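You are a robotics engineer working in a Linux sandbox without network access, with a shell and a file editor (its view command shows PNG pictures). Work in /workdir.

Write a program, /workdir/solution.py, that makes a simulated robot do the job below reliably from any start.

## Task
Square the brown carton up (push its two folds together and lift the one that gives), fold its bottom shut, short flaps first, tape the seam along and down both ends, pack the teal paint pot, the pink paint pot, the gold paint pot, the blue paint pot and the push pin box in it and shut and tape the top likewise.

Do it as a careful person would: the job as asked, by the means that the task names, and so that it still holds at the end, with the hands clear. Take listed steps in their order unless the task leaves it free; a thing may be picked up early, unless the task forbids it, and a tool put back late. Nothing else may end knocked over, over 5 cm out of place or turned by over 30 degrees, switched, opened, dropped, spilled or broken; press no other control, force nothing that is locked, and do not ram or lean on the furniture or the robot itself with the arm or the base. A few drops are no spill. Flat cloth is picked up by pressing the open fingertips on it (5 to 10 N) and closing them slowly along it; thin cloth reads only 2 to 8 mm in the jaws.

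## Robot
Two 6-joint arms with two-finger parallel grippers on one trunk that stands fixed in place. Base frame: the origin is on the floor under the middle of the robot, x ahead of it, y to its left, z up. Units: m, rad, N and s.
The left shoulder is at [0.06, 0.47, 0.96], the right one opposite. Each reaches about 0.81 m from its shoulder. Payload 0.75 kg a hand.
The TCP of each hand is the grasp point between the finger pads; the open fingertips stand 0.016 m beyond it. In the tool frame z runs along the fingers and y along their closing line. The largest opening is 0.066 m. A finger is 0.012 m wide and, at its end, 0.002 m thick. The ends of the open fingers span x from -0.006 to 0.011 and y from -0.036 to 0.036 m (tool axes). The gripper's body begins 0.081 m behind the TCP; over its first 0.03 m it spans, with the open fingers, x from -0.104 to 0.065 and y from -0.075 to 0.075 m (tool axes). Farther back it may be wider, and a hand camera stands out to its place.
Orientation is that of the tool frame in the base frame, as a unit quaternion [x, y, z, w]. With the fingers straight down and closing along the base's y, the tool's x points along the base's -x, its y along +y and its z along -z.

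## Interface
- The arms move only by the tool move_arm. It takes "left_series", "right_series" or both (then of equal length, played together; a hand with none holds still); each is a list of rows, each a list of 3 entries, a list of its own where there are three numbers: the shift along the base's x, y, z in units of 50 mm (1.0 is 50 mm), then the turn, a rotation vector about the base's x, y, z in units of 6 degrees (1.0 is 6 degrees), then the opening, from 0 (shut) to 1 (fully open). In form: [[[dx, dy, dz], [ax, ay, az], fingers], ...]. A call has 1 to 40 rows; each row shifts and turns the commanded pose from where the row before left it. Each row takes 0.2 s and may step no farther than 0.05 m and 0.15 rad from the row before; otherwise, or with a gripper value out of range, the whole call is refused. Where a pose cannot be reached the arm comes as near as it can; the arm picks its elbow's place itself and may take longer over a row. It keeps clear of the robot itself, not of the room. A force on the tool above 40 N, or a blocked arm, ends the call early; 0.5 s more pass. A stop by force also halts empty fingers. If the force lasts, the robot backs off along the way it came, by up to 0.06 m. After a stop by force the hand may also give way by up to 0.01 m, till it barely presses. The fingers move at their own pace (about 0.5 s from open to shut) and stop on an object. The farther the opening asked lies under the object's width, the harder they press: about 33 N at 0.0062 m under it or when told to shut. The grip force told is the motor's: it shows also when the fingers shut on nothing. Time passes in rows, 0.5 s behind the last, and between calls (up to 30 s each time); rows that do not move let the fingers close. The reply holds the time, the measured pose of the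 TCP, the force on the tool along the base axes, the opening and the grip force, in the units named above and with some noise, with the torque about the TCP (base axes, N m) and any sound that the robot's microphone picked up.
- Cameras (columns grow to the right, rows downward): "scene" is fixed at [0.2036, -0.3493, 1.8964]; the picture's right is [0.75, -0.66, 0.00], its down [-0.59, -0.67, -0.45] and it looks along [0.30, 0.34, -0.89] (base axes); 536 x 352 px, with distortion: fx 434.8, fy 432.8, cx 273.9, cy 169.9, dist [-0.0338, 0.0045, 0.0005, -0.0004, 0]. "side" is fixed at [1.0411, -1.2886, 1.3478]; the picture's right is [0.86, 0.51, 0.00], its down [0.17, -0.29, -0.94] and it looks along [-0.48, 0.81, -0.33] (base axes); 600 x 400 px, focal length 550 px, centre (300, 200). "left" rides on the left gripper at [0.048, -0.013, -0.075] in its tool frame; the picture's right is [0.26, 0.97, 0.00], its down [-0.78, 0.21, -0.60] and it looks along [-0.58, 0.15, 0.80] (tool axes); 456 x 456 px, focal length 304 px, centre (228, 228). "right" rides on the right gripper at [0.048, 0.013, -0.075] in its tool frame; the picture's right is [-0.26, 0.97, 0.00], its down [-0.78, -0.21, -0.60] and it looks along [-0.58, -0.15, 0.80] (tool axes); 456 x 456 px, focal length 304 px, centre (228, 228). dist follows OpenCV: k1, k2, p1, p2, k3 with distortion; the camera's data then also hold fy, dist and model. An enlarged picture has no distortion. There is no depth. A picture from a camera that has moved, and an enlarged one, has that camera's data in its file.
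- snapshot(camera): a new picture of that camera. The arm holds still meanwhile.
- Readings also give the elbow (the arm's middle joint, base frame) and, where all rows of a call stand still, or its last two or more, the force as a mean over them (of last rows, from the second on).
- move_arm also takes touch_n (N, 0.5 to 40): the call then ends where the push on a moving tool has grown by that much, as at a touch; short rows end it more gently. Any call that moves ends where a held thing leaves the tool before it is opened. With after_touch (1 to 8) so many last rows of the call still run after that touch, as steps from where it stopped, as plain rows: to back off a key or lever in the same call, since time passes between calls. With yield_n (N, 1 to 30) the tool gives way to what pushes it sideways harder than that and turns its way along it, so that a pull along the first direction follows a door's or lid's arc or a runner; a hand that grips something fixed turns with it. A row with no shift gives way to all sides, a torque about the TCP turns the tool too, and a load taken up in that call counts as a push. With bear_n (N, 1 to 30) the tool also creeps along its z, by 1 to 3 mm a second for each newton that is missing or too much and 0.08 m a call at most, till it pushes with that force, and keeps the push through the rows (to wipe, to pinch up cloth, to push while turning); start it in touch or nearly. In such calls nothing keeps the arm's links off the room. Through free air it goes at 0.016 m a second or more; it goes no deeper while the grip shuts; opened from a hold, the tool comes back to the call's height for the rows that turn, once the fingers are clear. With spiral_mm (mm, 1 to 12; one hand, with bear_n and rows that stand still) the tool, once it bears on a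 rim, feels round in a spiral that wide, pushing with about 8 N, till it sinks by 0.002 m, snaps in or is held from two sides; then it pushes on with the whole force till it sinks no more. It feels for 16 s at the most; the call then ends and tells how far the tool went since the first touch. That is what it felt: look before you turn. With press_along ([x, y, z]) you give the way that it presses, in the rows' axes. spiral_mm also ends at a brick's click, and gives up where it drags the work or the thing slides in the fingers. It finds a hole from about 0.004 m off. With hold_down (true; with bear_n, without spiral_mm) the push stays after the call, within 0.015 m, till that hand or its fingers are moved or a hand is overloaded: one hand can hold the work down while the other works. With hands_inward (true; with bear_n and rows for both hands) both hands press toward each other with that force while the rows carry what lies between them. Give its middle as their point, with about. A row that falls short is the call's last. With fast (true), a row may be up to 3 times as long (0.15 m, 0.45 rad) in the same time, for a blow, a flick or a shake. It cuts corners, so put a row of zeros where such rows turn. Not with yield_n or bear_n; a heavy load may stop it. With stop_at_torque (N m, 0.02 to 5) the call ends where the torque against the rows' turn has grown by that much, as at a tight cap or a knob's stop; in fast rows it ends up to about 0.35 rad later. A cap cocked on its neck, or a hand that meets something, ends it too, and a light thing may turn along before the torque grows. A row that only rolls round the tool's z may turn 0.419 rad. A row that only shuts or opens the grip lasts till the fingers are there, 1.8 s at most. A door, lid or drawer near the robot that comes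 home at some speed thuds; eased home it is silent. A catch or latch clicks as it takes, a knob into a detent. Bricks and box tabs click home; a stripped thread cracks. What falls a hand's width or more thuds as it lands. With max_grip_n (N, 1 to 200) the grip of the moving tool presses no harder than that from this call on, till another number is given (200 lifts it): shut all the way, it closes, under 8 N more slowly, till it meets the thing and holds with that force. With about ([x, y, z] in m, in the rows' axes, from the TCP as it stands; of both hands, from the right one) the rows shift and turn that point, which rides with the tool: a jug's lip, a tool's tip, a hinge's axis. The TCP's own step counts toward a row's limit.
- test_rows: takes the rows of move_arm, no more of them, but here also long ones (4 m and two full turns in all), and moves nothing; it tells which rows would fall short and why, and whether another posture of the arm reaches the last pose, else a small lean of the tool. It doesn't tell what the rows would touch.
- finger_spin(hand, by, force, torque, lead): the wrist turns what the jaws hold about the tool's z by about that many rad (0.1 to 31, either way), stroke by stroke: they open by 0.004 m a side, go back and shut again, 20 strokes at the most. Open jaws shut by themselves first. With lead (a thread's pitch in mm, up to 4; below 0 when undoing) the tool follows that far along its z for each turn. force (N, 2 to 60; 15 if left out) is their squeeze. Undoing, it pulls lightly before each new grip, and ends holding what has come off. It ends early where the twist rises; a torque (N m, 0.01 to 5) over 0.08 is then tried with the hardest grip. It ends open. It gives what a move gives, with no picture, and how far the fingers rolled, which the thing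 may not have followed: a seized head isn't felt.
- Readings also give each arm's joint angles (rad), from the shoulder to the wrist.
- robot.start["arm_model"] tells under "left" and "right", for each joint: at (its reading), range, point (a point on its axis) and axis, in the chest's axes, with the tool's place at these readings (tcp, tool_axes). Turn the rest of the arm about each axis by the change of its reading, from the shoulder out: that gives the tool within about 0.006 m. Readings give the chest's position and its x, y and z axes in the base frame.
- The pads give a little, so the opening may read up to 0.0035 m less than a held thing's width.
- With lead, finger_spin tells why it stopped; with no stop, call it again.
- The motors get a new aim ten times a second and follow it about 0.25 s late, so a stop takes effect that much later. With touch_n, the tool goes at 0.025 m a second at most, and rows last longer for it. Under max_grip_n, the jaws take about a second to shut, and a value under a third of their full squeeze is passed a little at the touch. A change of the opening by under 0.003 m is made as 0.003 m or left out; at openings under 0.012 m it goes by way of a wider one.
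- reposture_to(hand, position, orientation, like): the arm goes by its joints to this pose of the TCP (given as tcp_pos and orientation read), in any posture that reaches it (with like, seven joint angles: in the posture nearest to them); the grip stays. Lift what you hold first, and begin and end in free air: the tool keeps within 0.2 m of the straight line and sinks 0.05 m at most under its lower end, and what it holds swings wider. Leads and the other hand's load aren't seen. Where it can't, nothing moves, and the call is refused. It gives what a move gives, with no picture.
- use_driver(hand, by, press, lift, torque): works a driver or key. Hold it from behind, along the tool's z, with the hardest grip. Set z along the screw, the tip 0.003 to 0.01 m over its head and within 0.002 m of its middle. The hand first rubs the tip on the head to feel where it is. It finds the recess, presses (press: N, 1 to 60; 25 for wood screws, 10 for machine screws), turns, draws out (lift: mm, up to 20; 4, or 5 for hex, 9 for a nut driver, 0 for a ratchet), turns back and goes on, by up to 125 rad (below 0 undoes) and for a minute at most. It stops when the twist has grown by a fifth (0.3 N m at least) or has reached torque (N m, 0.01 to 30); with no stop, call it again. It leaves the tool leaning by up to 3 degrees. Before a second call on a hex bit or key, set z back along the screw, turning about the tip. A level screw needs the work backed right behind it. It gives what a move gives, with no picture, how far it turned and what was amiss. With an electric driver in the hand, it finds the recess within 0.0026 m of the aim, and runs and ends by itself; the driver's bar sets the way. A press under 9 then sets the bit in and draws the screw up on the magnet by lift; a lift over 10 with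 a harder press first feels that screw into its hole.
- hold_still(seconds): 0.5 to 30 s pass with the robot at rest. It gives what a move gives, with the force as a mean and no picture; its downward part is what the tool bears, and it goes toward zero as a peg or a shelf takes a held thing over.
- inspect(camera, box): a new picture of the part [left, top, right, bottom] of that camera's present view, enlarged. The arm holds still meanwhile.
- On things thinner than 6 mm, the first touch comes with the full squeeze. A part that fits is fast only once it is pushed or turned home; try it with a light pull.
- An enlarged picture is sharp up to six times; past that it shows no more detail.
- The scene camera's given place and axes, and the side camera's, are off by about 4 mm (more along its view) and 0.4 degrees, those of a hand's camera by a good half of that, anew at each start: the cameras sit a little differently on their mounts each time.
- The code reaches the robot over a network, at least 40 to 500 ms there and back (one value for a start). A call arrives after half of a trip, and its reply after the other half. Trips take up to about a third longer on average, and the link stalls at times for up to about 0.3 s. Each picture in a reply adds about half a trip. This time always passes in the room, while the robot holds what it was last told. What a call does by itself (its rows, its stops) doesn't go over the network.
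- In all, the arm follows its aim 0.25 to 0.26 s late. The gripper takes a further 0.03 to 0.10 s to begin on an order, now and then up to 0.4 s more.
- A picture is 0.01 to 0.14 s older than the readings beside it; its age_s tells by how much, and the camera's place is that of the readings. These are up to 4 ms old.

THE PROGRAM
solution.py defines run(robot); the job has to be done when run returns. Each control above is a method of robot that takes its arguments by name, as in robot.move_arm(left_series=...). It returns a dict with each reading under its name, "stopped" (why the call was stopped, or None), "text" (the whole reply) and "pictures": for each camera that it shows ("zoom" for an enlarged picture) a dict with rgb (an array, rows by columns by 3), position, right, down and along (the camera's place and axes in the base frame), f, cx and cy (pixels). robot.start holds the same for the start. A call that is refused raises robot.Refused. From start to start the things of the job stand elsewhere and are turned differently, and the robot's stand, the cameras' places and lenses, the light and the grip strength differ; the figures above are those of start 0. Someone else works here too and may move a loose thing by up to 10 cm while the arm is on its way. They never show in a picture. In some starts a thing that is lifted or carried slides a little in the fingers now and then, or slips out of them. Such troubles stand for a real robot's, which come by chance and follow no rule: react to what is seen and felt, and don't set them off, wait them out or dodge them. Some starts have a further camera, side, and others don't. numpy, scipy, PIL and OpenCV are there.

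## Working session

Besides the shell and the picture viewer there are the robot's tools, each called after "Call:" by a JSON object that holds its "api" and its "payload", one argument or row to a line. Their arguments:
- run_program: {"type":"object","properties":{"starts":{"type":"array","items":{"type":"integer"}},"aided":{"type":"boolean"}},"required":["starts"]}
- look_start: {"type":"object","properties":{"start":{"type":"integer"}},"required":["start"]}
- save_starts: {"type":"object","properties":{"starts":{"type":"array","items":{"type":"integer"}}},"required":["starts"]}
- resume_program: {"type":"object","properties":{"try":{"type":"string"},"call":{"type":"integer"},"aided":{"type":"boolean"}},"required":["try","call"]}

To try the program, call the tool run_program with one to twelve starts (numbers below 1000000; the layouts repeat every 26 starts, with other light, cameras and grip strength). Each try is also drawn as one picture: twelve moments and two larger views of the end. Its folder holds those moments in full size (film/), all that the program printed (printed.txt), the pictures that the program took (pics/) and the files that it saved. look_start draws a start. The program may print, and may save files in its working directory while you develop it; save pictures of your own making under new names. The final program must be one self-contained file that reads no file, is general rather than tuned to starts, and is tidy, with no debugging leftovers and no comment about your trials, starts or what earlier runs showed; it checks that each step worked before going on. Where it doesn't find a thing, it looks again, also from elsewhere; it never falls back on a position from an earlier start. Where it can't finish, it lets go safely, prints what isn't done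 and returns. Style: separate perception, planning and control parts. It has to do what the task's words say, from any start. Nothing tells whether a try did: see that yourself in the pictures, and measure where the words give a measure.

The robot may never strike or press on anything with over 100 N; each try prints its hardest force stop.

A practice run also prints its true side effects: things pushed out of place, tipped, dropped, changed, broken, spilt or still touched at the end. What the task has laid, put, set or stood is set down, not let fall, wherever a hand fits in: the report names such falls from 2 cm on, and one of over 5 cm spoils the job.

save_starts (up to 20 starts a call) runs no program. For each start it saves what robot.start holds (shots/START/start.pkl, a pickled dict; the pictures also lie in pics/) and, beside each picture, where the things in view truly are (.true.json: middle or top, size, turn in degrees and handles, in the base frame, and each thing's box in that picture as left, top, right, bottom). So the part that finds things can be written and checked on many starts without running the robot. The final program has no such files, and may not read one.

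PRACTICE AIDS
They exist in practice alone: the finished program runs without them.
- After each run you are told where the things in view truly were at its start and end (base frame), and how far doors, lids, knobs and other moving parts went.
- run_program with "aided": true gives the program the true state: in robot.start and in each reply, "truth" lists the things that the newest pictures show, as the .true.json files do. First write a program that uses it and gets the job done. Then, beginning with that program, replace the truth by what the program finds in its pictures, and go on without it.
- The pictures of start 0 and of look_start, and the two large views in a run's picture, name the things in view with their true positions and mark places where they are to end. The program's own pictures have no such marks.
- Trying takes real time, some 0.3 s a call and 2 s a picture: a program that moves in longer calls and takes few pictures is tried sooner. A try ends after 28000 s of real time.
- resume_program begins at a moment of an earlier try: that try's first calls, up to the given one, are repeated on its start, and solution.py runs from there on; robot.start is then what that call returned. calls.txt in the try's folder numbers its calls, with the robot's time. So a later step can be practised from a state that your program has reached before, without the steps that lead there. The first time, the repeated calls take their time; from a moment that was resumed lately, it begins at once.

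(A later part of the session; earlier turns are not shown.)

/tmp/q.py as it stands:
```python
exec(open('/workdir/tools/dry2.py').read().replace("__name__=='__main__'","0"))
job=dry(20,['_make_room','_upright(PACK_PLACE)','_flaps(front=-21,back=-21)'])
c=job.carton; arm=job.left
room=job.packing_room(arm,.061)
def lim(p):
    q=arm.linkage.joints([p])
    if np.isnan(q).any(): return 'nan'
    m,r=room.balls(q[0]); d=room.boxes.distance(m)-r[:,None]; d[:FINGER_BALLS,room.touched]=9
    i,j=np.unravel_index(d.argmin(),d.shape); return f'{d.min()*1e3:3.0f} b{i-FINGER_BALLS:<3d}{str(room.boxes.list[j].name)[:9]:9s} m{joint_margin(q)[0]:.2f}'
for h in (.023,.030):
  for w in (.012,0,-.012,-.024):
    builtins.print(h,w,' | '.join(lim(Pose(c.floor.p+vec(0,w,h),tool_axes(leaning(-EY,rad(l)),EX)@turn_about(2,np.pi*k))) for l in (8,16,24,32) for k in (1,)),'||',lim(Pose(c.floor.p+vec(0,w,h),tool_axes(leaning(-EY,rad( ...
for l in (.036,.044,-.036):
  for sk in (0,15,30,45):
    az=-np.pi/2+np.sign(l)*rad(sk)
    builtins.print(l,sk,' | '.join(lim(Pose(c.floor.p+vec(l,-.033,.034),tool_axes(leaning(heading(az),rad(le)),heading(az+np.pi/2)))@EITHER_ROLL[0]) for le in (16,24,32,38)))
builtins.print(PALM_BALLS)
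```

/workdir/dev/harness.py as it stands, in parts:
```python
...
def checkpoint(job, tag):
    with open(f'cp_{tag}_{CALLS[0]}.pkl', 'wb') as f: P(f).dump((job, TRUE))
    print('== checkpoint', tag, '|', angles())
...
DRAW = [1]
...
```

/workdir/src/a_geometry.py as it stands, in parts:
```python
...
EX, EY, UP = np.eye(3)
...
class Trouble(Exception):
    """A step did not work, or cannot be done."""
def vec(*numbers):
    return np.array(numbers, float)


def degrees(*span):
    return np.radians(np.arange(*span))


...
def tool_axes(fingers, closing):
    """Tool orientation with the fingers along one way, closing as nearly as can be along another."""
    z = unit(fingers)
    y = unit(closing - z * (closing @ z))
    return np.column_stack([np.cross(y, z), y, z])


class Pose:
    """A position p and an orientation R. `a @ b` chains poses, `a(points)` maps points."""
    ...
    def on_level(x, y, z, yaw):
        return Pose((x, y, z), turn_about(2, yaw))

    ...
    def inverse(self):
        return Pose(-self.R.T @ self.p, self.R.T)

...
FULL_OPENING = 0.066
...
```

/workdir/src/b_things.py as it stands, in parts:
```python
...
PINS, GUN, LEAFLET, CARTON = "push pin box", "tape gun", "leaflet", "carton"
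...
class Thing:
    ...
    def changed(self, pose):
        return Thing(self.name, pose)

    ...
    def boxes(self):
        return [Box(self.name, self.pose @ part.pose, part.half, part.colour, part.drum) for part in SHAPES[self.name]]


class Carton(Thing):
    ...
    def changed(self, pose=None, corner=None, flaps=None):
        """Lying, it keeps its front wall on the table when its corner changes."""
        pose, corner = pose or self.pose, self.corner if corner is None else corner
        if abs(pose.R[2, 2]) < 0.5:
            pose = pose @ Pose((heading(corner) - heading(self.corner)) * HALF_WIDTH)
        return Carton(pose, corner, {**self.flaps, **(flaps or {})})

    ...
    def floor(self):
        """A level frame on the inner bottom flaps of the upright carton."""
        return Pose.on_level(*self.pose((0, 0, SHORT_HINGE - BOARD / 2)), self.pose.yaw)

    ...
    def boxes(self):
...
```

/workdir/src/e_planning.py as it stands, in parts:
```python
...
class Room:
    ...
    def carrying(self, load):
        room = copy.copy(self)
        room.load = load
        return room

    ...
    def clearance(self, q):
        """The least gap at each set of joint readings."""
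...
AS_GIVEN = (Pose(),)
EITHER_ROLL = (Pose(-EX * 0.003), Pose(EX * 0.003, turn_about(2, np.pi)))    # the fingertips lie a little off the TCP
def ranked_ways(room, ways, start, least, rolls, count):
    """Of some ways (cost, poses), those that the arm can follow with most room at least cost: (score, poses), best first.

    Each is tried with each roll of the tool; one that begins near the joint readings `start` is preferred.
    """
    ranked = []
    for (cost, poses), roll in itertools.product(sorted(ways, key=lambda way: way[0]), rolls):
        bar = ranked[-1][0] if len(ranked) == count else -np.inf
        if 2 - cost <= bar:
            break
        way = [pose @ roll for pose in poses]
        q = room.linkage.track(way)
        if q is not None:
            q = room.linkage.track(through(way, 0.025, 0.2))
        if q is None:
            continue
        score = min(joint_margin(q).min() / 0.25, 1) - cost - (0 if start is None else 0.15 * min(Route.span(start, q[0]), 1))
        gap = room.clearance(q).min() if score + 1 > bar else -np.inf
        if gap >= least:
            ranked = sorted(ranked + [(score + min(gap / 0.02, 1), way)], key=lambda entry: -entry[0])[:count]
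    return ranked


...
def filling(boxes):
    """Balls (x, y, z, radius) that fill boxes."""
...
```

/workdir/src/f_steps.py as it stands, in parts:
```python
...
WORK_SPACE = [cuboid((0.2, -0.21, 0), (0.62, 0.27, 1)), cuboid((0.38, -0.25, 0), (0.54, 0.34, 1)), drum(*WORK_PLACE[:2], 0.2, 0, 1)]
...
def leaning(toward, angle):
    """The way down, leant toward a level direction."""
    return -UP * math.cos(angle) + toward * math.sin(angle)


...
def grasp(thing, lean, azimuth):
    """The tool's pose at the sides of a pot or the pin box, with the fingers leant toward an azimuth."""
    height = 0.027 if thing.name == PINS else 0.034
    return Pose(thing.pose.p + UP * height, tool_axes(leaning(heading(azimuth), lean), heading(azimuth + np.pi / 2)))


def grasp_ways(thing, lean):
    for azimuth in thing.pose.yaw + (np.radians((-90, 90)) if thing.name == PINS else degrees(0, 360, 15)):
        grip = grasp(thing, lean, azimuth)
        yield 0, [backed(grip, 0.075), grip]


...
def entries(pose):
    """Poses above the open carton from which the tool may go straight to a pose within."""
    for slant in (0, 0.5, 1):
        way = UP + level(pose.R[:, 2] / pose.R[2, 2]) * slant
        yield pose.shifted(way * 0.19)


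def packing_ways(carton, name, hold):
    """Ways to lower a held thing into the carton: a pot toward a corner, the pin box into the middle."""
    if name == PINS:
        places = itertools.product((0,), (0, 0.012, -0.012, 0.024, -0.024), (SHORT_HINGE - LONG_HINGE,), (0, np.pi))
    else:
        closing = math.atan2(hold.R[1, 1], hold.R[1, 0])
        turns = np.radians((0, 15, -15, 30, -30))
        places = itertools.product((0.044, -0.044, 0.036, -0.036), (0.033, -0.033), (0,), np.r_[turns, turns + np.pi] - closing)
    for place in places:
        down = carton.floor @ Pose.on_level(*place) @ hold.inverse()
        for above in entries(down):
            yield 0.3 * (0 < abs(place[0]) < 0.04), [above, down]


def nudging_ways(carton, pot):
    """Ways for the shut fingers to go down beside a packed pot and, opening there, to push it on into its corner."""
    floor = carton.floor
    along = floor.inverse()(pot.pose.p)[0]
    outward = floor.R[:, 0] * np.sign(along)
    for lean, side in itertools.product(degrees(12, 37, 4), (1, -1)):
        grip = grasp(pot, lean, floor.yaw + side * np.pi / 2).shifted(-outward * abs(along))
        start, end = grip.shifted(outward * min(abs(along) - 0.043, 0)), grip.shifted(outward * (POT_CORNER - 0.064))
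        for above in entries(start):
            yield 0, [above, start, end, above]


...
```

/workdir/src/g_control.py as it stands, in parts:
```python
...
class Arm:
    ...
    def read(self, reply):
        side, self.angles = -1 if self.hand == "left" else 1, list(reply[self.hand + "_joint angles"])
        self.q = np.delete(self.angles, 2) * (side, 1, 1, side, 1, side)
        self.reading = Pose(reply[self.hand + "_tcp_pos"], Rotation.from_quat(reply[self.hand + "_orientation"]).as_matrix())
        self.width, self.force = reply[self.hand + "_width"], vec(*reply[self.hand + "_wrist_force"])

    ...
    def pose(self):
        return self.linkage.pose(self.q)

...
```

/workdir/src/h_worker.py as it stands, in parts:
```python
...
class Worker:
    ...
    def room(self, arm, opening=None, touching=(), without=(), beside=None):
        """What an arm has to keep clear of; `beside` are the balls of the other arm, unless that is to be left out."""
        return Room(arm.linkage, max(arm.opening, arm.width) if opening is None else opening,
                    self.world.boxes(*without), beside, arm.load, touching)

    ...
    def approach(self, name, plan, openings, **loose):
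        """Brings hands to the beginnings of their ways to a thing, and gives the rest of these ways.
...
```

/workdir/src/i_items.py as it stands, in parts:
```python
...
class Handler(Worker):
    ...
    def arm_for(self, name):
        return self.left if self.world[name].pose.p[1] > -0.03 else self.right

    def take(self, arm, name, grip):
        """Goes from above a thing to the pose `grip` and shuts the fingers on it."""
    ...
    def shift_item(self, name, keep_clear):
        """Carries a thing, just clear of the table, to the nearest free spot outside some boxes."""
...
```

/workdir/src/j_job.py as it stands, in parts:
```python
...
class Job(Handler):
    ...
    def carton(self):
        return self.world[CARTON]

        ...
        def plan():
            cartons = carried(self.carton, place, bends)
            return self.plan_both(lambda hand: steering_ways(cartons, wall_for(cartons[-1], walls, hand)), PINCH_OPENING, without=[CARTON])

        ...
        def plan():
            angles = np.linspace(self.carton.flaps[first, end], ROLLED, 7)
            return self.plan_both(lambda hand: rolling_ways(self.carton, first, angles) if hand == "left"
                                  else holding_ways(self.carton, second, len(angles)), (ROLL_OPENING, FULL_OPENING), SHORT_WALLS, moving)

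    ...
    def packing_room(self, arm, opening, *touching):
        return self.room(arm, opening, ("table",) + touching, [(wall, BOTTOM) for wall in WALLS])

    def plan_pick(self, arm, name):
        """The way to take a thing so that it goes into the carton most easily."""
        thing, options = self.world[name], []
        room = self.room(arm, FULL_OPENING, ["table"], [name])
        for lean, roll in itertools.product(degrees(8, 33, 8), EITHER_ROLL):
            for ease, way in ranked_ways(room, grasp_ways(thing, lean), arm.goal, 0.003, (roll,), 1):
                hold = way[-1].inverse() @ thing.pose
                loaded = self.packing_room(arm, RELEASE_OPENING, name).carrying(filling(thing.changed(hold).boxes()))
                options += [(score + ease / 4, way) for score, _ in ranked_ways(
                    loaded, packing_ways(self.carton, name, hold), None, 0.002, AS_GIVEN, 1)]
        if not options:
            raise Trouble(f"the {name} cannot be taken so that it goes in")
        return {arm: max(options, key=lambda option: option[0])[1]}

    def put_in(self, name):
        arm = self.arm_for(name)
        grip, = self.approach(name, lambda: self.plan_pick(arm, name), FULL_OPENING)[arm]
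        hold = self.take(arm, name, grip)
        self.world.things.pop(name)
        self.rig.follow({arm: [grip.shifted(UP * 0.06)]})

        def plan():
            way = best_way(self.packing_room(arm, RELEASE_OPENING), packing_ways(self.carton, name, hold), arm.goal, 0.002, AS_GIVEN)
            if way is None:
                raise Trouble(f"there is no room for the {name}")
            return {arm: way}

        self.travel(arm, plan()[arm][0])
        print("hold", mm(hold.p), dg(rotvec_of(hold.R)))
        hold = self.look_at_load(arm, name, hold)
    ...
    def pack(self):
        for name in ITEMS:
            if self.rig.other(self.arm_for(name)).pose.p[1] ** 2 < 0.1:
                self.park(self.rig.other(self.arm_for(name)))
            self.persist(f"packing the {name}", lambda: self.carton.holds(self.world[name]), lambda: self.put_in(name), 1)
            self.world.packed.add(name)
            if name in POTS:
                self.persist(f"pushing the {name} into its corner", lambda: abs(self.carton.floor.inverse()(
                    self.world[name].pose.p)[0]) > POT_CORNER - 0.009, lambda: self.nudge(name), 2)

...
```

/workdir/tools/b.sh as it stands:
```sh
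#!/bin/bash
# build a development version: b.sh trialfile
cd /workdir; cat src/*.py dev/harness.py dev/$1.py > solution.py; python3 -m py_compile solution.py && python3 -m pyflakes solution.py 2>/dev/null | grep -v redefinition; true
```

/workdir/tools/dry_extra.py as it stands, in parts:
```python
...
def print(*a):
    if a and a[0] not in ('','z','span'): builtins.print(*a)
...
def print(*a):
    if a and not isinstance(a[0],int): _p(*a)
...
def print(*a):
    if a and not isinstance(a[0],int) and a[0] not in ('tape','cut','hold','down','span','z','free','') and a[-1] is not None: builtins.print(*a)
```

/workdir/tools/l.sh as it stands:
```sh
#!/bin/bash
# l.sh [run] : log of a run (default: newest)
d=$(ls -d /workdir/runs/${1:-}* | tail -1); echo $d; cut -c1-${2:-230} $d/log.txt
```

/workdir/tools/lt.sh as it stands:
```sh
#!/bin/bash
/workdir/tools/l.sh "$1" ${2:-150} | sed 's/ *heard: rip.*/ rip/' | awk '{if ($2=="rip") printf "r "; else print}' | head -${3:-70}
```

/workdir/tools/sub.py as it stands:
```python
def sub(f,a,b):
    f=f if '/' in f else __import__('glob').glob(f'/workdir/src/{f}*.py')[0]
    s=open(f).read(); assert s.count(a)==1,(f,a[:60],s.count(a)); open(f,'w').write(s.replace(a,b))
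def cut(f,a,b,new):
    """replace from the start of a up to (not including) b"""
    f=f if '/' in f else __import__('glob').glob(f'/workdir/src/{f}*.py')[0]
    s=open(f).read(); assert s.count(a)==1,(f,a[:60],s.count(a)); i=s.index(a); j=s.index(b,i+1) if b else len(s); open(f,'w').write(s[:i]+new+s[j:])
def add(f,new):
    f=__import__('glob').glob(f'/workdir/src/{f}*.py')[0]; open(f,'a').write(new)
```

```bash
cd /workdir; python3 - <<'EOF'
s=open('/tmp/q.py').read()
s=s[:s.index('for h in')]+'''
for h in (.023,.030):
  for w in (0,-.012,-.024,-.032):
    builtins.print(h,w,' | '.join(lim(Pose(c.floor.p+vec(0,w,h),tool_axes(leaning(-EY,rad(l)),EX))@EITHER_ROLL[0]) for l in (12,16,20,24,28,32)))
'''
open('/tmp/q.py','w').write(s)
EOF
OMP_NUM_THREADS=1 python3 /tmp/q.py
```

```text
20
0.023 0  -5 b15 ('front', m0.26 | -11 b15 ('front', m0.30 | -17 b15 front     m0.32 | -21 b15 front     m0.34 | -18 b15 front     m0.36 | -19 b13 ('front', m0.34
0.023 -0.012  -6 b16 ('back',  m0.23 |   0 b15 front     m0.26 |  -5 b15 front     m0.29 |  -9 b15 front     m0.32 | -14 b15 front     m0.33 | -17 b15 front     m0.35
0.023 -0.024 -17 b16 ('back',  m0.19 |  -7 b16 ('back',  m0.23 |   3 b16 ('back',  m0.26 |   3 b15 front     m0.28 |  -2 b15 front     m0.31 |  -5 b15 front     m0.32
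0.023 -0.032 -24 b16 ('back',  m0.16 | -14 b16 ('back',  m0.20 |  -4 b16 ('back',  m0.23 |   6 b16 ('back',  m0.26 |   6 b15 front     m0.29 |   3 b15 front     m0.30
0.03 0  -3 b15 ('front', m0.28 |  -9 b15 ('front', m0.31 | -15 b15 ('front', m0.34 | -21 b15 ('front', m0.36 | -18 b15 front     m0.37 | -16 b13 ('front', m0.35
0.03 -0.012  -3 b16 ('back',  m0.24 |   2 b15 ('front', m0.27 |  -4 b15 ('front', m0.30 |  -9 b15 front     m0.33 | -14 b15 front     m0.35 | -17 b15 front     m0.36
0.03 -0.024 -14 b16 ('back',  m0.20 |  -4 b16 ('back',  m0.24 |   6 b16 ('back',  m0.27 |   3 b15 front     m0.30 |  -2 b15 front     m0.32 |  -5 b15 front     m0.33
0.03 -0.032 -22 b16 ('back',  m0.17 | -12 b16 ('back',  m0.21 |  -1 b18 ('back',  m0.25 |   9 b16 ('back',  m0.28 |   6 b15 front     m0.30 |   3 b15 front     m0.32
```

```bash
cd /workdir; cat > /tmp/e1.py <<'EOF'
from sub import *
cut('f','''    if name == PINS:
        places = itertools''','''def nudging_ways''','''    if name == PINS:
        places = itertools.product((0,), (0, 0.012, -0.012, 0.024, -0.024), degrees(0, 360, 12))
    else:
        turns = np.radians((22, -22, 30, -30, 38, -38)) - math.atan2(hold.R[1, 1], hold.R[1, 0])
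        places = itertools.product((0.036, -0.036, 0.041, -0.041), (0.033, -0.033), np.r_[turns, turns + np.pi])
    for along, across, yaw in places:
        down = carton.floor @ Pose.on_level(along, across, 0, yaw) @ hold.inverse()
        for above in entries(down):
            yield 0, [above, down]


''')
sub('f','0.027 if thing.name == PINS','0.029 if thing.name == PINS')
sub('j','''itertools.product(degrees(8, 33, 8), EITHER_ROLL):
            for ease''','''itertools.product(degrees(16, 35, 6), EITHER_ROLL):
            for ease''')
sub('j','''        grip, = self.approach(name, lambda: self.plan_pick(arm, name), FULL_OPENING)[arm]
''','''        try:
            self.plan_pick(arm, name)
        except Trouble:
            self.shift_item(name, WORK_SPACE + self.world[name].boxes())
        grip, = self.approach(name, lambda: self.plan_pick(arm, name), FULL_OPENING)[arm]
''')
sub('e','''        gap = room.clearance(q).min() if score + 1 > bar else -np.inf
''','''        gap = -np.inf
        if score + min(room.clearance(q[-1:])[0] / 0.02, 1) > bar:
            gap = room.clearance(q).min()
''')
EOF
PYTHONPATH=tools python3 /tmp/e1.py
sed -i "s/('tape','cut','hold'/(*QUIET,'tape','cut','hold'/" tools/dry_extra.py; echo "QUIET=[]" >> tools/dry_extra.py
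OMP_NUM_THREADS=1 python3 tools/dry2.py 4,20 _make_room '_upright(PACK_PLACE)' '_flaps(front=-20,back=-20)' pack
```

```text
gap 10 36 -33 0 28
gap 8 24
gap 10 -36 -33 0 28
gap 8 24
gap 5 36 33 0 28
gap 8 24
gap 4 -36 33 0 34
gap 8 24
gap 7 0 -12 0 16
 4 | pack 35s calls 82 ml 0.13 l:teal 3 mr 0.02 r:teal 12 r:gold 3
gap 10 36 -33 0 28
gap 8 24
gap 10 -36 -33 0 28
gap 8 24
gap 5 36 33 0 28
gap 8 24
gap 5 -36 33 0 28
gap 8 24
gap 7 0 -12 0 16
20 | pack 40s calls 82 ml 0.16 l:teal 3 mr 0.25 r:gold 3
```

```bash
cd /workdir; cat > /tmp/e1.py <<'EOF'
from sub import *
cut('j','''    def plan_pick''','''        hold = self.take(arm, name, grip)
        self.world.things.pop''','''    def packing_grips(self, arm, name):
        """The leans and rolls of the tool with which a thing goes into the carton easily, best first."""
        thing, options = self.world[name], []
        for lean, roll in itertools.product(np.radians((14, 20) if name == PINS else (26, 32)), EITHER_ROLL):
            hold = (grasp(thing, lean, thing.pose.yaw + np.pi / 2) @ roll).inverse() @ thing.pose
            room = self.packing_room(arm, RELEASE_OPENING, name).carrying(filling(thing.changed(hold).boxes()))
            options += [(score, lean, roll) for score, _ in ranked_ways(room, packing_ways(self.carton, name, hold), None, 0.002, AS_GIVEN, 1)]
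        if not options:
            raise Trouble(f"there is no room for the {name}")
        return [option[1:] for option in sorted(options, key=lambda option: -option[0])]

    def put_in(self, name):
        arm = self.arm_for(name)
        grips = self.packing_grips(arm, name)

        def pick():
            for lean, roll in grips:
                with contextlib.suppress(Trouble):
                    return {arm: self.plan(arm, grasp_ways(self.world[name], lean), FULL_OPENING, ["table"], [name], rolls=(roll,))}
            self.shift_item(name, WORK_SPACE + self.world[name].boxes())
            raise Trouble(f"the {name} had to be set where it is easier to take")

        grip, = self.approach(name, pick, FULL_OPENING)[arm]
''')
sub('j','lambda: self.put_in(name), 1)','lambda: self.put_in(name), 2)')
EOF
PYTHONPATH=tools python3 /tmp/e1.py
OMP_NUM_THREADS=1 python3 tools/dry2.py 4 _make_room '_upright(PACK_PLACE)' '_flaps(front=-20,back=-20)' pack
cat > dev/t6.py <<'EOF'
RESUME=('109_start4','splayed')
def trial(job):
    DRAW[0]=1; job.world.packed=set()
    job.pack(); checkpoint(job,'packed')
EOF
tools/b.sh t6
```

```text
gap 13 -36 -33 0 32
gap 8 24
gap 13 36 -33 0 32
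gap 8 24
gap 5 36 33 0 26
gap 8 24
trouble with packing the blue paint pot: the blue paint pot had to be set where it is easier to take
gap 6 -36 33 0 26
gap 8 24
gap 7 0 -12 0 14
 4 | pack 10s calls 92 ml 0.14 l:teal 3 mr 0.06 r:gold 3
```

Call:
{"api": "resume_program", "payload": {
  "try": "109_start4",
  "call": 410,
  "aided": true
}}

```text
start 4: the program ran to its end; ended at 1248 s after 138 calls; force stops 0; side effects: kit blue was dropped, not set down; picture: runs/110_start4/film.png
truly, at the start (base frame, m): brown carton middle [0.463, 0.092, 0.742], turned -93.0 degrees; teal paint pot middle [0.59, 0.215, 0.76], turned -79.0 degrees; brown carton inside top [0.421, 0.095, 0.818], turned -93.0 degrees; pink paint pot middle [0.61, 0.322, 0.76], turned -102.0 degrees; gold paint pot middle [0.499, -0.312, 0.76], turned -84.0 degrees; blue paint pot middle [0.743, -0.344, 0.76], turned -105.0 degrees; push pin box middle [0.463, 0.29, 0.757], turned -90.0 degrees; brown carton left bottom flap middle [0.382, 0.127, 0.748], turned to 0.0 degrees (shut 90.0, open 0.0); brown carton back bottom flap middle [0.369, -0.053, 0.751], turned to 0.0 degrees (shut 90.0, open 0.0); brown carton front bottom flap middle [0.377, 0.097, 0.742], turned to 0.0 degrees (shut 90.0, open 0.0); brown carton left wall middle [0.464, 0.123, 0.748], turned to 2.0 degrees (shut 90.0, open 0.0); brown carton back wall middle [0.455, -0.057, 0.751], turned to 178.0 degrees (shut 90.0, open 0.0); brown carton left top flap middle [0.547, 0.118, 0.748], turned to 0.0 degrees (shut 90.0, open 0.0); brown carton front top flap middle [0.549, 0.088, 0.742], turned to 0.0 degrees (shut 90.0, open 0.0); brown carton back top flap middle [0.542, -0.062, 0.751],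 turned to 0.0 degrees (shut 90.0, open 0.0)
truly, at the end (base frame, m): brown carton middle [0.396, -0.079, 0.79], turned -180.0 degrees; teal paint pot middle [0.315, -0.036, 0.767], turned 70.0 degrees; brown carton inside top [0.395, -0.002, 0.748], turned -180.0 degrees; pink paint pot middle [0.474, -0.033, 0.767], turned -172.0 degrees; gold paint pot middle [0.472, 0.037, 0.767], turned -96.0 degrees; blue paint pot middle [0.399, -0.043, 0.763], turned 13.0 degrees; push pin box middle [0.454, 0.403, 0.757], turned -55.0 degrees; red tape gun middle [0.526, -0.476, 0.769], turned 12.0 degrees
truly, parts that move: brown carton left bottom flap turns from 90 (shut) to 0 (open) degrees: 0 at the start, 0 to 90 on the way, 89.7 at the end; brown carton back bottom flap turns from 90 (shut) to 0 (open) degrees: 0 at the start, 0 to 90.3 on the way, 90 at the end; brown carton front bottom flap turns from 90 (shut) to 0 (open) degrees: 0 at the start, 0 to 90.2 on the way, 90 at the end; brown carton left wall turns from 90 (shut) to 0 (open) degrees: 2 at the start, 2 to 88.6 on the way, 88.6 at the end; brown carton back wall turns from 90 (shut) to 0 (open) degrees: 178 at the start, 91.4 to 178 on the way, 91.4 at the end; brown carton left top flap turns from 90 (shut) to 0 (open) degrees: 0 at the start, -1 to 0 on the way, -0.9 at the end; brown carton front top flap turns from 90 (shut) to 0 (open) degrees: 0 at the start, -38.6 to 1.4 on the way, -18.4 at the end; brown carton back top flap turns from 90 (shut) to 0 (open) degrees: 0 at the start, -39 to 0.7 on the way, -18.3 at the end
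```

```bash
cd /workdir; tools/lt.sh "" 170
```

```text
/workdir/runs/110_start4
#413    measure share 0.84 of 38 EST teal paint pot 329.1 354.4 739.8 yaw 0.2 TRUE ([0.331, 0.354, 0.76], -79.0, 0, True)
#421 hold 21.6 0.0 26.7 108.9 -109.3 -31.9
#422    measure share 0.67 of 52 EST teal paint pot 357.0 -35.3 937.4 yaw 150.3 TRUE ([0.36, -0.038, 0.958], 71.0, 0, True)
#422 hold 20.5 -1.2 27.2 109.3 -109.9 -31.7 [0.36, -0.038, 0.958] 0
#425    measure share 0.67 of 207 EST corner 88.8 bT=-18 bB=90 fT=-18 fB=90 lB=90 rB=90 front 395.4 -73.9 789.5 yaw -179.8 | TRUE bT=-18 fB=90 fT=-18 lW=89 rB=90 rW=89 fr
#428 gap 12.5 36 33 0 31.7
#432 down -3.7 0.3 -1.1 [0.747, 0.787] 0 [0.397, -0.078, 0.79] TRUE bB=90 fB=90 fT=-18 lB=90 lW=89 rB=90 rW=89
#435    measure share 0.00 of 0 EST teal paint pot 354.4 -31.2 747.2 yaw 149.9 TRUE ([0.357, -0.035, 0.767], 70.0, 0, True)
#435    measure share 0.00 of 0 EST teal paint pot 134.4 -251.2 747.2 yaw 149.9 TRUE ([0.357, -0.035, 0.767], 70.0, 0, True)
#437    measure share 1.00 of 31 EST teal paint pot 355.7 -31.5 747.2 yaw 149.9 TRUE ([0.357, -0.035, 0.767], 70.0, 0, True)
#437 gap 6.8 28.0
#446    measure share 0.00 of 0 EST teal paint pot 319.8 -31.6 747.2 yaw 149.9 TRUE ([0.315, -0.036, 0.767], 70.0, 0, True)
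#446    measure share 0.00 of 0 EST teal paint pot 99.8 -251.6 747.2 yaw 149.9 TRUE ([0.315, -0.036, 0.767], 70.0, 0, True)
#448    measure share 0.86 of 14 EST teal paint pot 313.2 -33.3 747.2 yaw 149.9 TRUE ([0.315, -0.036, 0.767], 70.0, 0, True)
#465 trouble with pushing the teal paint pot into its corner: the teal paint pot cannot be found
#471    measure share 0.97 of 38 EST pink paint pot 606.0 324.1 739.8 yaw 0.0 TRUE ([0.61, 0.322, 0.76], -102.0, 0, True)
#480 hold 19.4 0.0 30.3 19.8 -152.7 -5.0
#481    measure share 0.92 of 62 EST pink paint pot 405.3 5.6 935.5 yaw -74.6 TRUE ([0.408, 0.004, 0.955], -177.0, 0, True)
#481 hold 18.6 -1.4 30.7 19.8 -153.3 -5.0 [0.408, 0.004, 0.955] 0
#484    measure share 0.65 of 238 EST corner 88.8 bT=-18 bB=90 fT=-18 fB=90 lB=90 rB=90 front 393.6 -74.1 789.5 yaw -180.0 | TRUE bT=-18 fB=90 fT=-18 lB=90 lW=89 rW=89 fr
#487 gap 8.2 -41 33 0 25.6
#490 down -0.1 1.5 -0.4 [0.747, 0.788] 0 [0.395, -0.079, 0.79] TRUE bB=90 fB=90 fT=-18 lB=90 lW=89 rB=90 rW=89
#493    measure share 1.00 of 17 EST pink paint pot 433.5 -31.6 747.2 yaw -66.3 TRUE ([0.436, -0.033, 0.767], -169.0, 0, True)
#493 gap 6.9 28.0
#500    measure share 0.00 of 0 EST pink paint pot 466.0 -31.6 747.2 yaw -66.3 TRUE ([0.474, -0.033, 0.767], -172.0, 0, True)
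#500    measure share 0.17 of 6 EST pink paint pot 460.1 -60.2 747.2 yaw -66.3 TRUE ([0.474, -0.033, 0.767], -172.0, 0, True)
#502    measure share 0.90 of 30 EST pink paint pot 470.9 -30.8 747.2 yaw -66.3 TRUE ([0.474, -0.033, 0.767], -172.0, 0, True)
#504    measure share 0.74 of 38 EST gold paint pot 497.5 -306.1 739.8 yaw 0.0 TRUE ([0.499, -0.312, 0.76], -84.0, 0, True)
#511 hold 20.1 0.0 30.4 96.5 -124.8 -22.3
#512    measure share 0.88 of 57 EST gold paint pot 380.3 -47.1 933.6 yaw -15.3 TRUE ([0.383, -0.051, 0.953], -99.0, 1, True)
#512 hold 20.1 0.6 28.5 96.7 -125.1 -21.9 [0.383, -0.051, 0.953] 1
#515    measure share 0.80 of 257 EST corner 88.8 bT=-18 bB=90 fT=-18 fB=90 lB=90 rB=90 front 393.7 -73.7 789.5 yaw -179.8 | TRUE bT=-18 fB=90 fT=-18 lW=89 rB=90 rW=89 fr
#518 gap 6.4 -36 -33 0 25.7
#522 down -0.1 1.5 0.5 [0.747, 0.787] 0 [0.395, -0.079, 0.79] TRUE bB=90 bT=-18 fB=90 lB=90 lW=89 rB=90 rW=89
#525    measure share 0.70 of 27 EST gold paint pot 428.8 37.0 747.2 yaw -15.4 TRUE ([0.43, 0.033, 0.767], -99.0, 0, True)
#525 gap 9.3 28.0
#531    measure share 0.62 of 21 EST gold paint pot 469.8 39.2 747.2 yaw -15.4 TRUE ([0.472, 0.037, 0.767], -96.0, 0, True)
#533    measure share 0.00 of 38 EST blue paint pot 736.8 -340.2 739.8 yaw 0.0 TRUE ([0.73, -0.413, 0.76], -106.0, 0, True)
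#533    measure share 0.97 of 32 EST blue paint pot 731.1 -409.2 739.8 yaw 0.0 TRUE ([0.73, -0.413, 0.76], -106.0, 0, True)
#535    measure share 1.00 of 38 EST blue paint pot 730.7 -408.0 739.8 yaw 0.0 TRUE ([0.73, -0.413, 0.76], -106.0, 0, True)
#544 hold 20.5 0.0 29.4 -0.4 -153.7 -0.0
#545    measure share 0.86 of 56 EST blue paint pot 403.1 -43.9 935.3 yaw 120.4 TRUE ([0.405, -0.048, 0.954], 18.0, 6, True)
#545 hold 19.8 0.7 29.5 -0.3 -158.8 0.0 [0.405, -0.048, 0.954] 6
#545 trouble with packing the blue paint pot: there is no room for the blue paint pot
#547     heard: thud 
#548 Traceback (most recent call last):
  File "solution.py", line 2270, in run
    try: trial(job)
         ~~~~~^^^^^
  File "solution.py", line 2295, in trial
    job.pack(); checkpoint(job,'packed')
    ~~~~~~~~^^
  File "solution.py", line 2041, in pack
    self.persist(f"packing the {name}", lambda: self.carton.holds(self.world[name]), lambda: self.put_in(name), 2)
    ~~~~~~~~~~~~^^^^^^^^^^^^^^^^^^^^^^^^^^^^^^^^^^^^^^^^^^^^^^^^^^^^^^^^^^^^^^^^^^^^^^^^^^^^^^^^^^^^^^^^^^^^^^^^^^
  File "solution.py", line 1659, in persist
    if done():
       ~~~~^^
  File "solution.py", line 2041, in <lambda>
    self.persist(f"packing the {name}", lambda: self.carton.holds(self.world[name]), lambda: self.put_in(name), 2)
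                                                                  ~~~~~~~~~~^^^^^^
  File "solution.py", line 743, in __getitem__
    return self.things[name]
           ~~~~~~~~~~~^^^^^^
KeyError: 'blue paint pot'

#548 end, cpu 9.6 TRUE 
```

```bash
cd /workdir; ls; wc -l src/*.py; cat tools/b.sh; cat dev/harness.py
```

```text
__pycache__
dev
old
pics
runs
shots
solution.py
src
start0
tools
view
   264 src/a_geometry.py
   150 src/b_things.py
   187 src/c_vision.py
   109 src/d_finding.py
   219 src/e_planning.py
   322 src/f_steps.py
   228 src/g_control.py
   164 src/h_worker.py
    96 src/i_items.py
   447 src/j_job.py
  2186 total
#!/bin/bash
# build a development version: b.sh trialfile
cd /workdir; cat src/*.py dev/harness.py dev/$1.py > solution.py; python3 -m py_compile solution.py && python3 -m pyflakes solution.py 2>/dev/null | grep -v redefinition; true


# ---------------------------------------------------------------- development harness
import builtins, glob, io, pickle, time, traceback
np.set_printoptions(precision=3, suppress=True, linewidth=200)
CALLS = [0]; TRUE = {}; REC = []; JOB = [None]
def print(*a):
    with open('log.txt', 'a') as f: builtins.print(f'#{CALLS[0]}', *a, file=f)
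def mm(v): return ' '.join(f'{x*1e3:.1f}' for x in np.ravel(v))
def m0(v): return ' '.join(f'{x*1e3:.0f}' for x in np.ravel(v))
def dg(v): return ' '.join(f'{math.degrees(x):.1f}' for x in np.ravel(v))
def angles():
    t = TRUE.get('brown carton inside', {})
    return 'TRUE ' + ' '.join(n.split()[2][0] + n.split()[3][0].upper() + f"={t['now']:.0f}" for n, t in sorted(TRUE.items()) if 'now' in t and t['fresh'] and abs(t['now']) > 1 and 'back wall' not in n)
class Spy:
    def __init__(s, r): s._r = r; s.start = r.start; s.Refused = r.Refused
    def __getattr__(s, n):
        f = getattr(s._r, n)
        def g(**kw):
            CALLS[0] += 1; r = f(**kw)
            if 'truth' in r:
                for t in TRUE.values(): t['fresh'] = False
                TRUE.update({t['name']: {**t, 'fresh': True} for t in r['truth']})
            ex = [l for l in r['text'].split('\n') if l.startswith('heard')]
            if ex or r.get('stopped'): print('   ', *ex, r.get('stopped') or '')
            if n == 'move_arm' and JOB[0]:
                for a in JOB[0].arms:
                    if a.hand + '_series' in kw:
                        a.read(r); REC.append((CALLS[0], a.hand, a.goal, a.q, a.nominal.joints([a.aim])[0], a.heading, a.push, a.force, r[a.hand + '_wrist_torque'], len(kw[a.hand + '_series'])))
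                        if VERBOSE[0]:
                            g = a.target.gap_to(a.pose)
                            print('     ', a.hand[0], 'p', ' '.join(f'{x*1e3:.0f}' for x in a.pose.p), '| off', mm(g[:3]), '|', dg(g[3:]), '| push', a.push.round(0), 'F', a.force.round(0), 'w', mm(a.width))
                if VERBOSE[0] > 1: print('     ', angles())
            return r
        return g
VERBOSE = [0]
class P(pickle.Pickler):
    def persistent_id(s, o):
        if isinstance(o, Spy): return 'robot'
        if isinstance(o, type) and globals().get(o.__name__) is o: return o.__name__
class U(pickle.Unpickler):
    def persistent_load(s, i): return s.robot if i == 'robot' else globals()[i]
def checkpoint(job, tag):
    with open(f'cp_{tag}_{CALLS[0]}.pkl', 'wb') as f: P(f).dump((job, TRUE))
    print('== checkpoint', tag, '|', angles())
def restore(robot, run, tag):
    f = sorted(glob.glob(f'/workdir/runs/{run}*/cp_{tag}_*.pkl'))[0]
    u = U(open(f, 'rb')); u.robot = robot; job, t = u.load(); TRUE.update(t); CALLS[0] = int(f.split('_')[-1][:-4]); return job
TNAME = {GUN: 'red tape gun', CARTON: 'brown carton', LEAFLET: 'carton leaflet'}
def compare(thing):
    t = TRUE.get(TNAME.get(thing.name, thing.name))
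    if thing.name == CARTON:
        fl = ' '.join(w[0] + 'TB'[e > 0] + f'={math.degrees(a):.0f}' for (w, e), a in sorted(thing.flaps.items()) if abs(a) > .02)
        f = thing.wall_frame('front')
        return f'EST corner {dg(thing.corner)} {fl} front {mm(f.p)} yaw {dg(f.yaw)} | {angles()} front {t and (t["centre"], t["yaw"], t["tilt"])}'
    return f'EST {thing.name} {mm(thing.pose.p)} yaw {dg(thing.pose.yaw)} TRUE {t and (t["centre"], t["yaw"], t["tilt"], t["fresh"])}'
_measure = measure
def measure(views, thing, *a, **k):
    out, fit = _measure(views, thing, *a, **k)
    print('   measure', f'share {fit.share:.2f} of {fit.seen}', compare(out))
    if DRAW[0] > 1:
        with open(f'm_{CALLS[0]:03d}_{thing.name[:4]}.pkl', 'wb') as f: P(f).dump((views, thing, a, k, TRUE))
    if DRAW[0]:
        for i, v in enumerate(views):
            im = np.clip(v.rgb[..., ::-1] * 300, 0, 255).astype('uint8').copy()
            o = Outline(v, v.pose, Boxes(out.boxes() + [Box(b.name, b.pose, b.half, None, b.drum) for b in a[0]]))
            if len(o.index):
                for p, inner, d, c in zip(o.pixels, o.inner, *o.search(v, np.full(len(o.index), 4.))):
                    cv2.circle(im, tuple(int(round(x * 8)) for x in p), 10, ((255, 128, 0) if inner else (0, 255, 0)) if abs(d) < 2 and c > .15 else (0, 0, 255), -1, cv2.LINE_AA, 3)
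            cv2.imwrite(f'fit_{CALLS[0]:03d}_{thing.name[:4]}{i}.png', im)
    return out, fit
DRAW = [1]
def side(job, point, radius, cam='side'):
    P0 = job.rig.pics.get(cam)
    if P0 is None: return
    v = View(P0, camera_pose(P0)); px, d = v.project(vec(*point)); k = radius * v.focal / d
    job.rig.robot.inspect(camera=cam, box=[int(x) for x in (*np.clip(px - k, 0, v.size - 20), *np.clip(px + k, 20, v.size))])
def run(robot):
    robot = Spy(robot); t0 = time.process_time()
    if RESUME: job = restore(robot, *RESUME)
    else:
        job = Job(robot); job.rig.pics = {k: v for k, v in robot.start['pictures'].items() if k in ('side', 'scene')}
    JOB[0] = job
    try: trial(job)
    except Exception: print(traceback.format_exc())
    print('end, cpu', round(time.process_time() - t0, 1), angles()); pickle.dump(REC, open('rec.pkl', 'wb'))
angles_ = angles
side_ = side
def gun_truth(G0):
    from scipy.optimize import least_squares
    t = TRUE['red tape gun']; c = vec(*t['centre']); hd = vec(*t['handles'][0]) - c
    def res(v):
        G = turn(v) @ G0
        return np.r_[(G @ [-.0931, -.0176, 0] - hd) / .0006, (math.degrees(math.acos(np.clip(G[2, 2], -1, 1))) - t['tilt']) / .4, wrap(math.atan2(G[1, 0], G[0, 0]) - rad(t['yaw'])) * math.hypot(G[0, 0], G[1, 0]) / .006, v * .5]
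    return Pose(c, turn(least_squares(res, np.zeros(3)).x) @ G0)
def gun_true_(job, seam=None):
    if not TRUE.get('red tape gun', {}).get('fresh'): return ''
    est = job.right.pose @ job.hold; g = gun_truth(est.R); h = g.inverse() @ job.right.pose
    out = f'| hold {mm(h.p)} rot {dg(rotvec_of(h.R @ np.diag([1., -1, -1])))}'
    if seam:
        t = TRUE['brown carton']; yaw = rad(t['yaw']); c = vec(*t['centre']); f = Pose.on_level(*c + heading(yaw + np.pi / 2) * (HALF_WIDTH + BOARD / 2) + UP * (LONG_HINGE + BOARD / 2), yaw)
        if np.linalg.norm(f.p - seam.frame.p) > .05: f = Pose.on_level(*c - heading(yaw + np.pi / 2) * (HALF_WIDTH + BOARD / 2) + UP * (LONG_HINGE + BOARD / 2), yaw)
        out = f'| T {m0(f.inverse()(g(ROLLER)))} psi {math.degrees(math.atan2(-g.R[:, 0] @ seam.frame.R[:, 0], -g.R[2, 0])):.0f} C {m0(f.p[:2])} {t["yaw"]:.0f}'
    else: out += f' EST {mm(job.hold.inverse().p)} rot {dg(rotvec_of(job.hold.inverse().R @ np.diag([1., -1, -1])))}'
    return out
```

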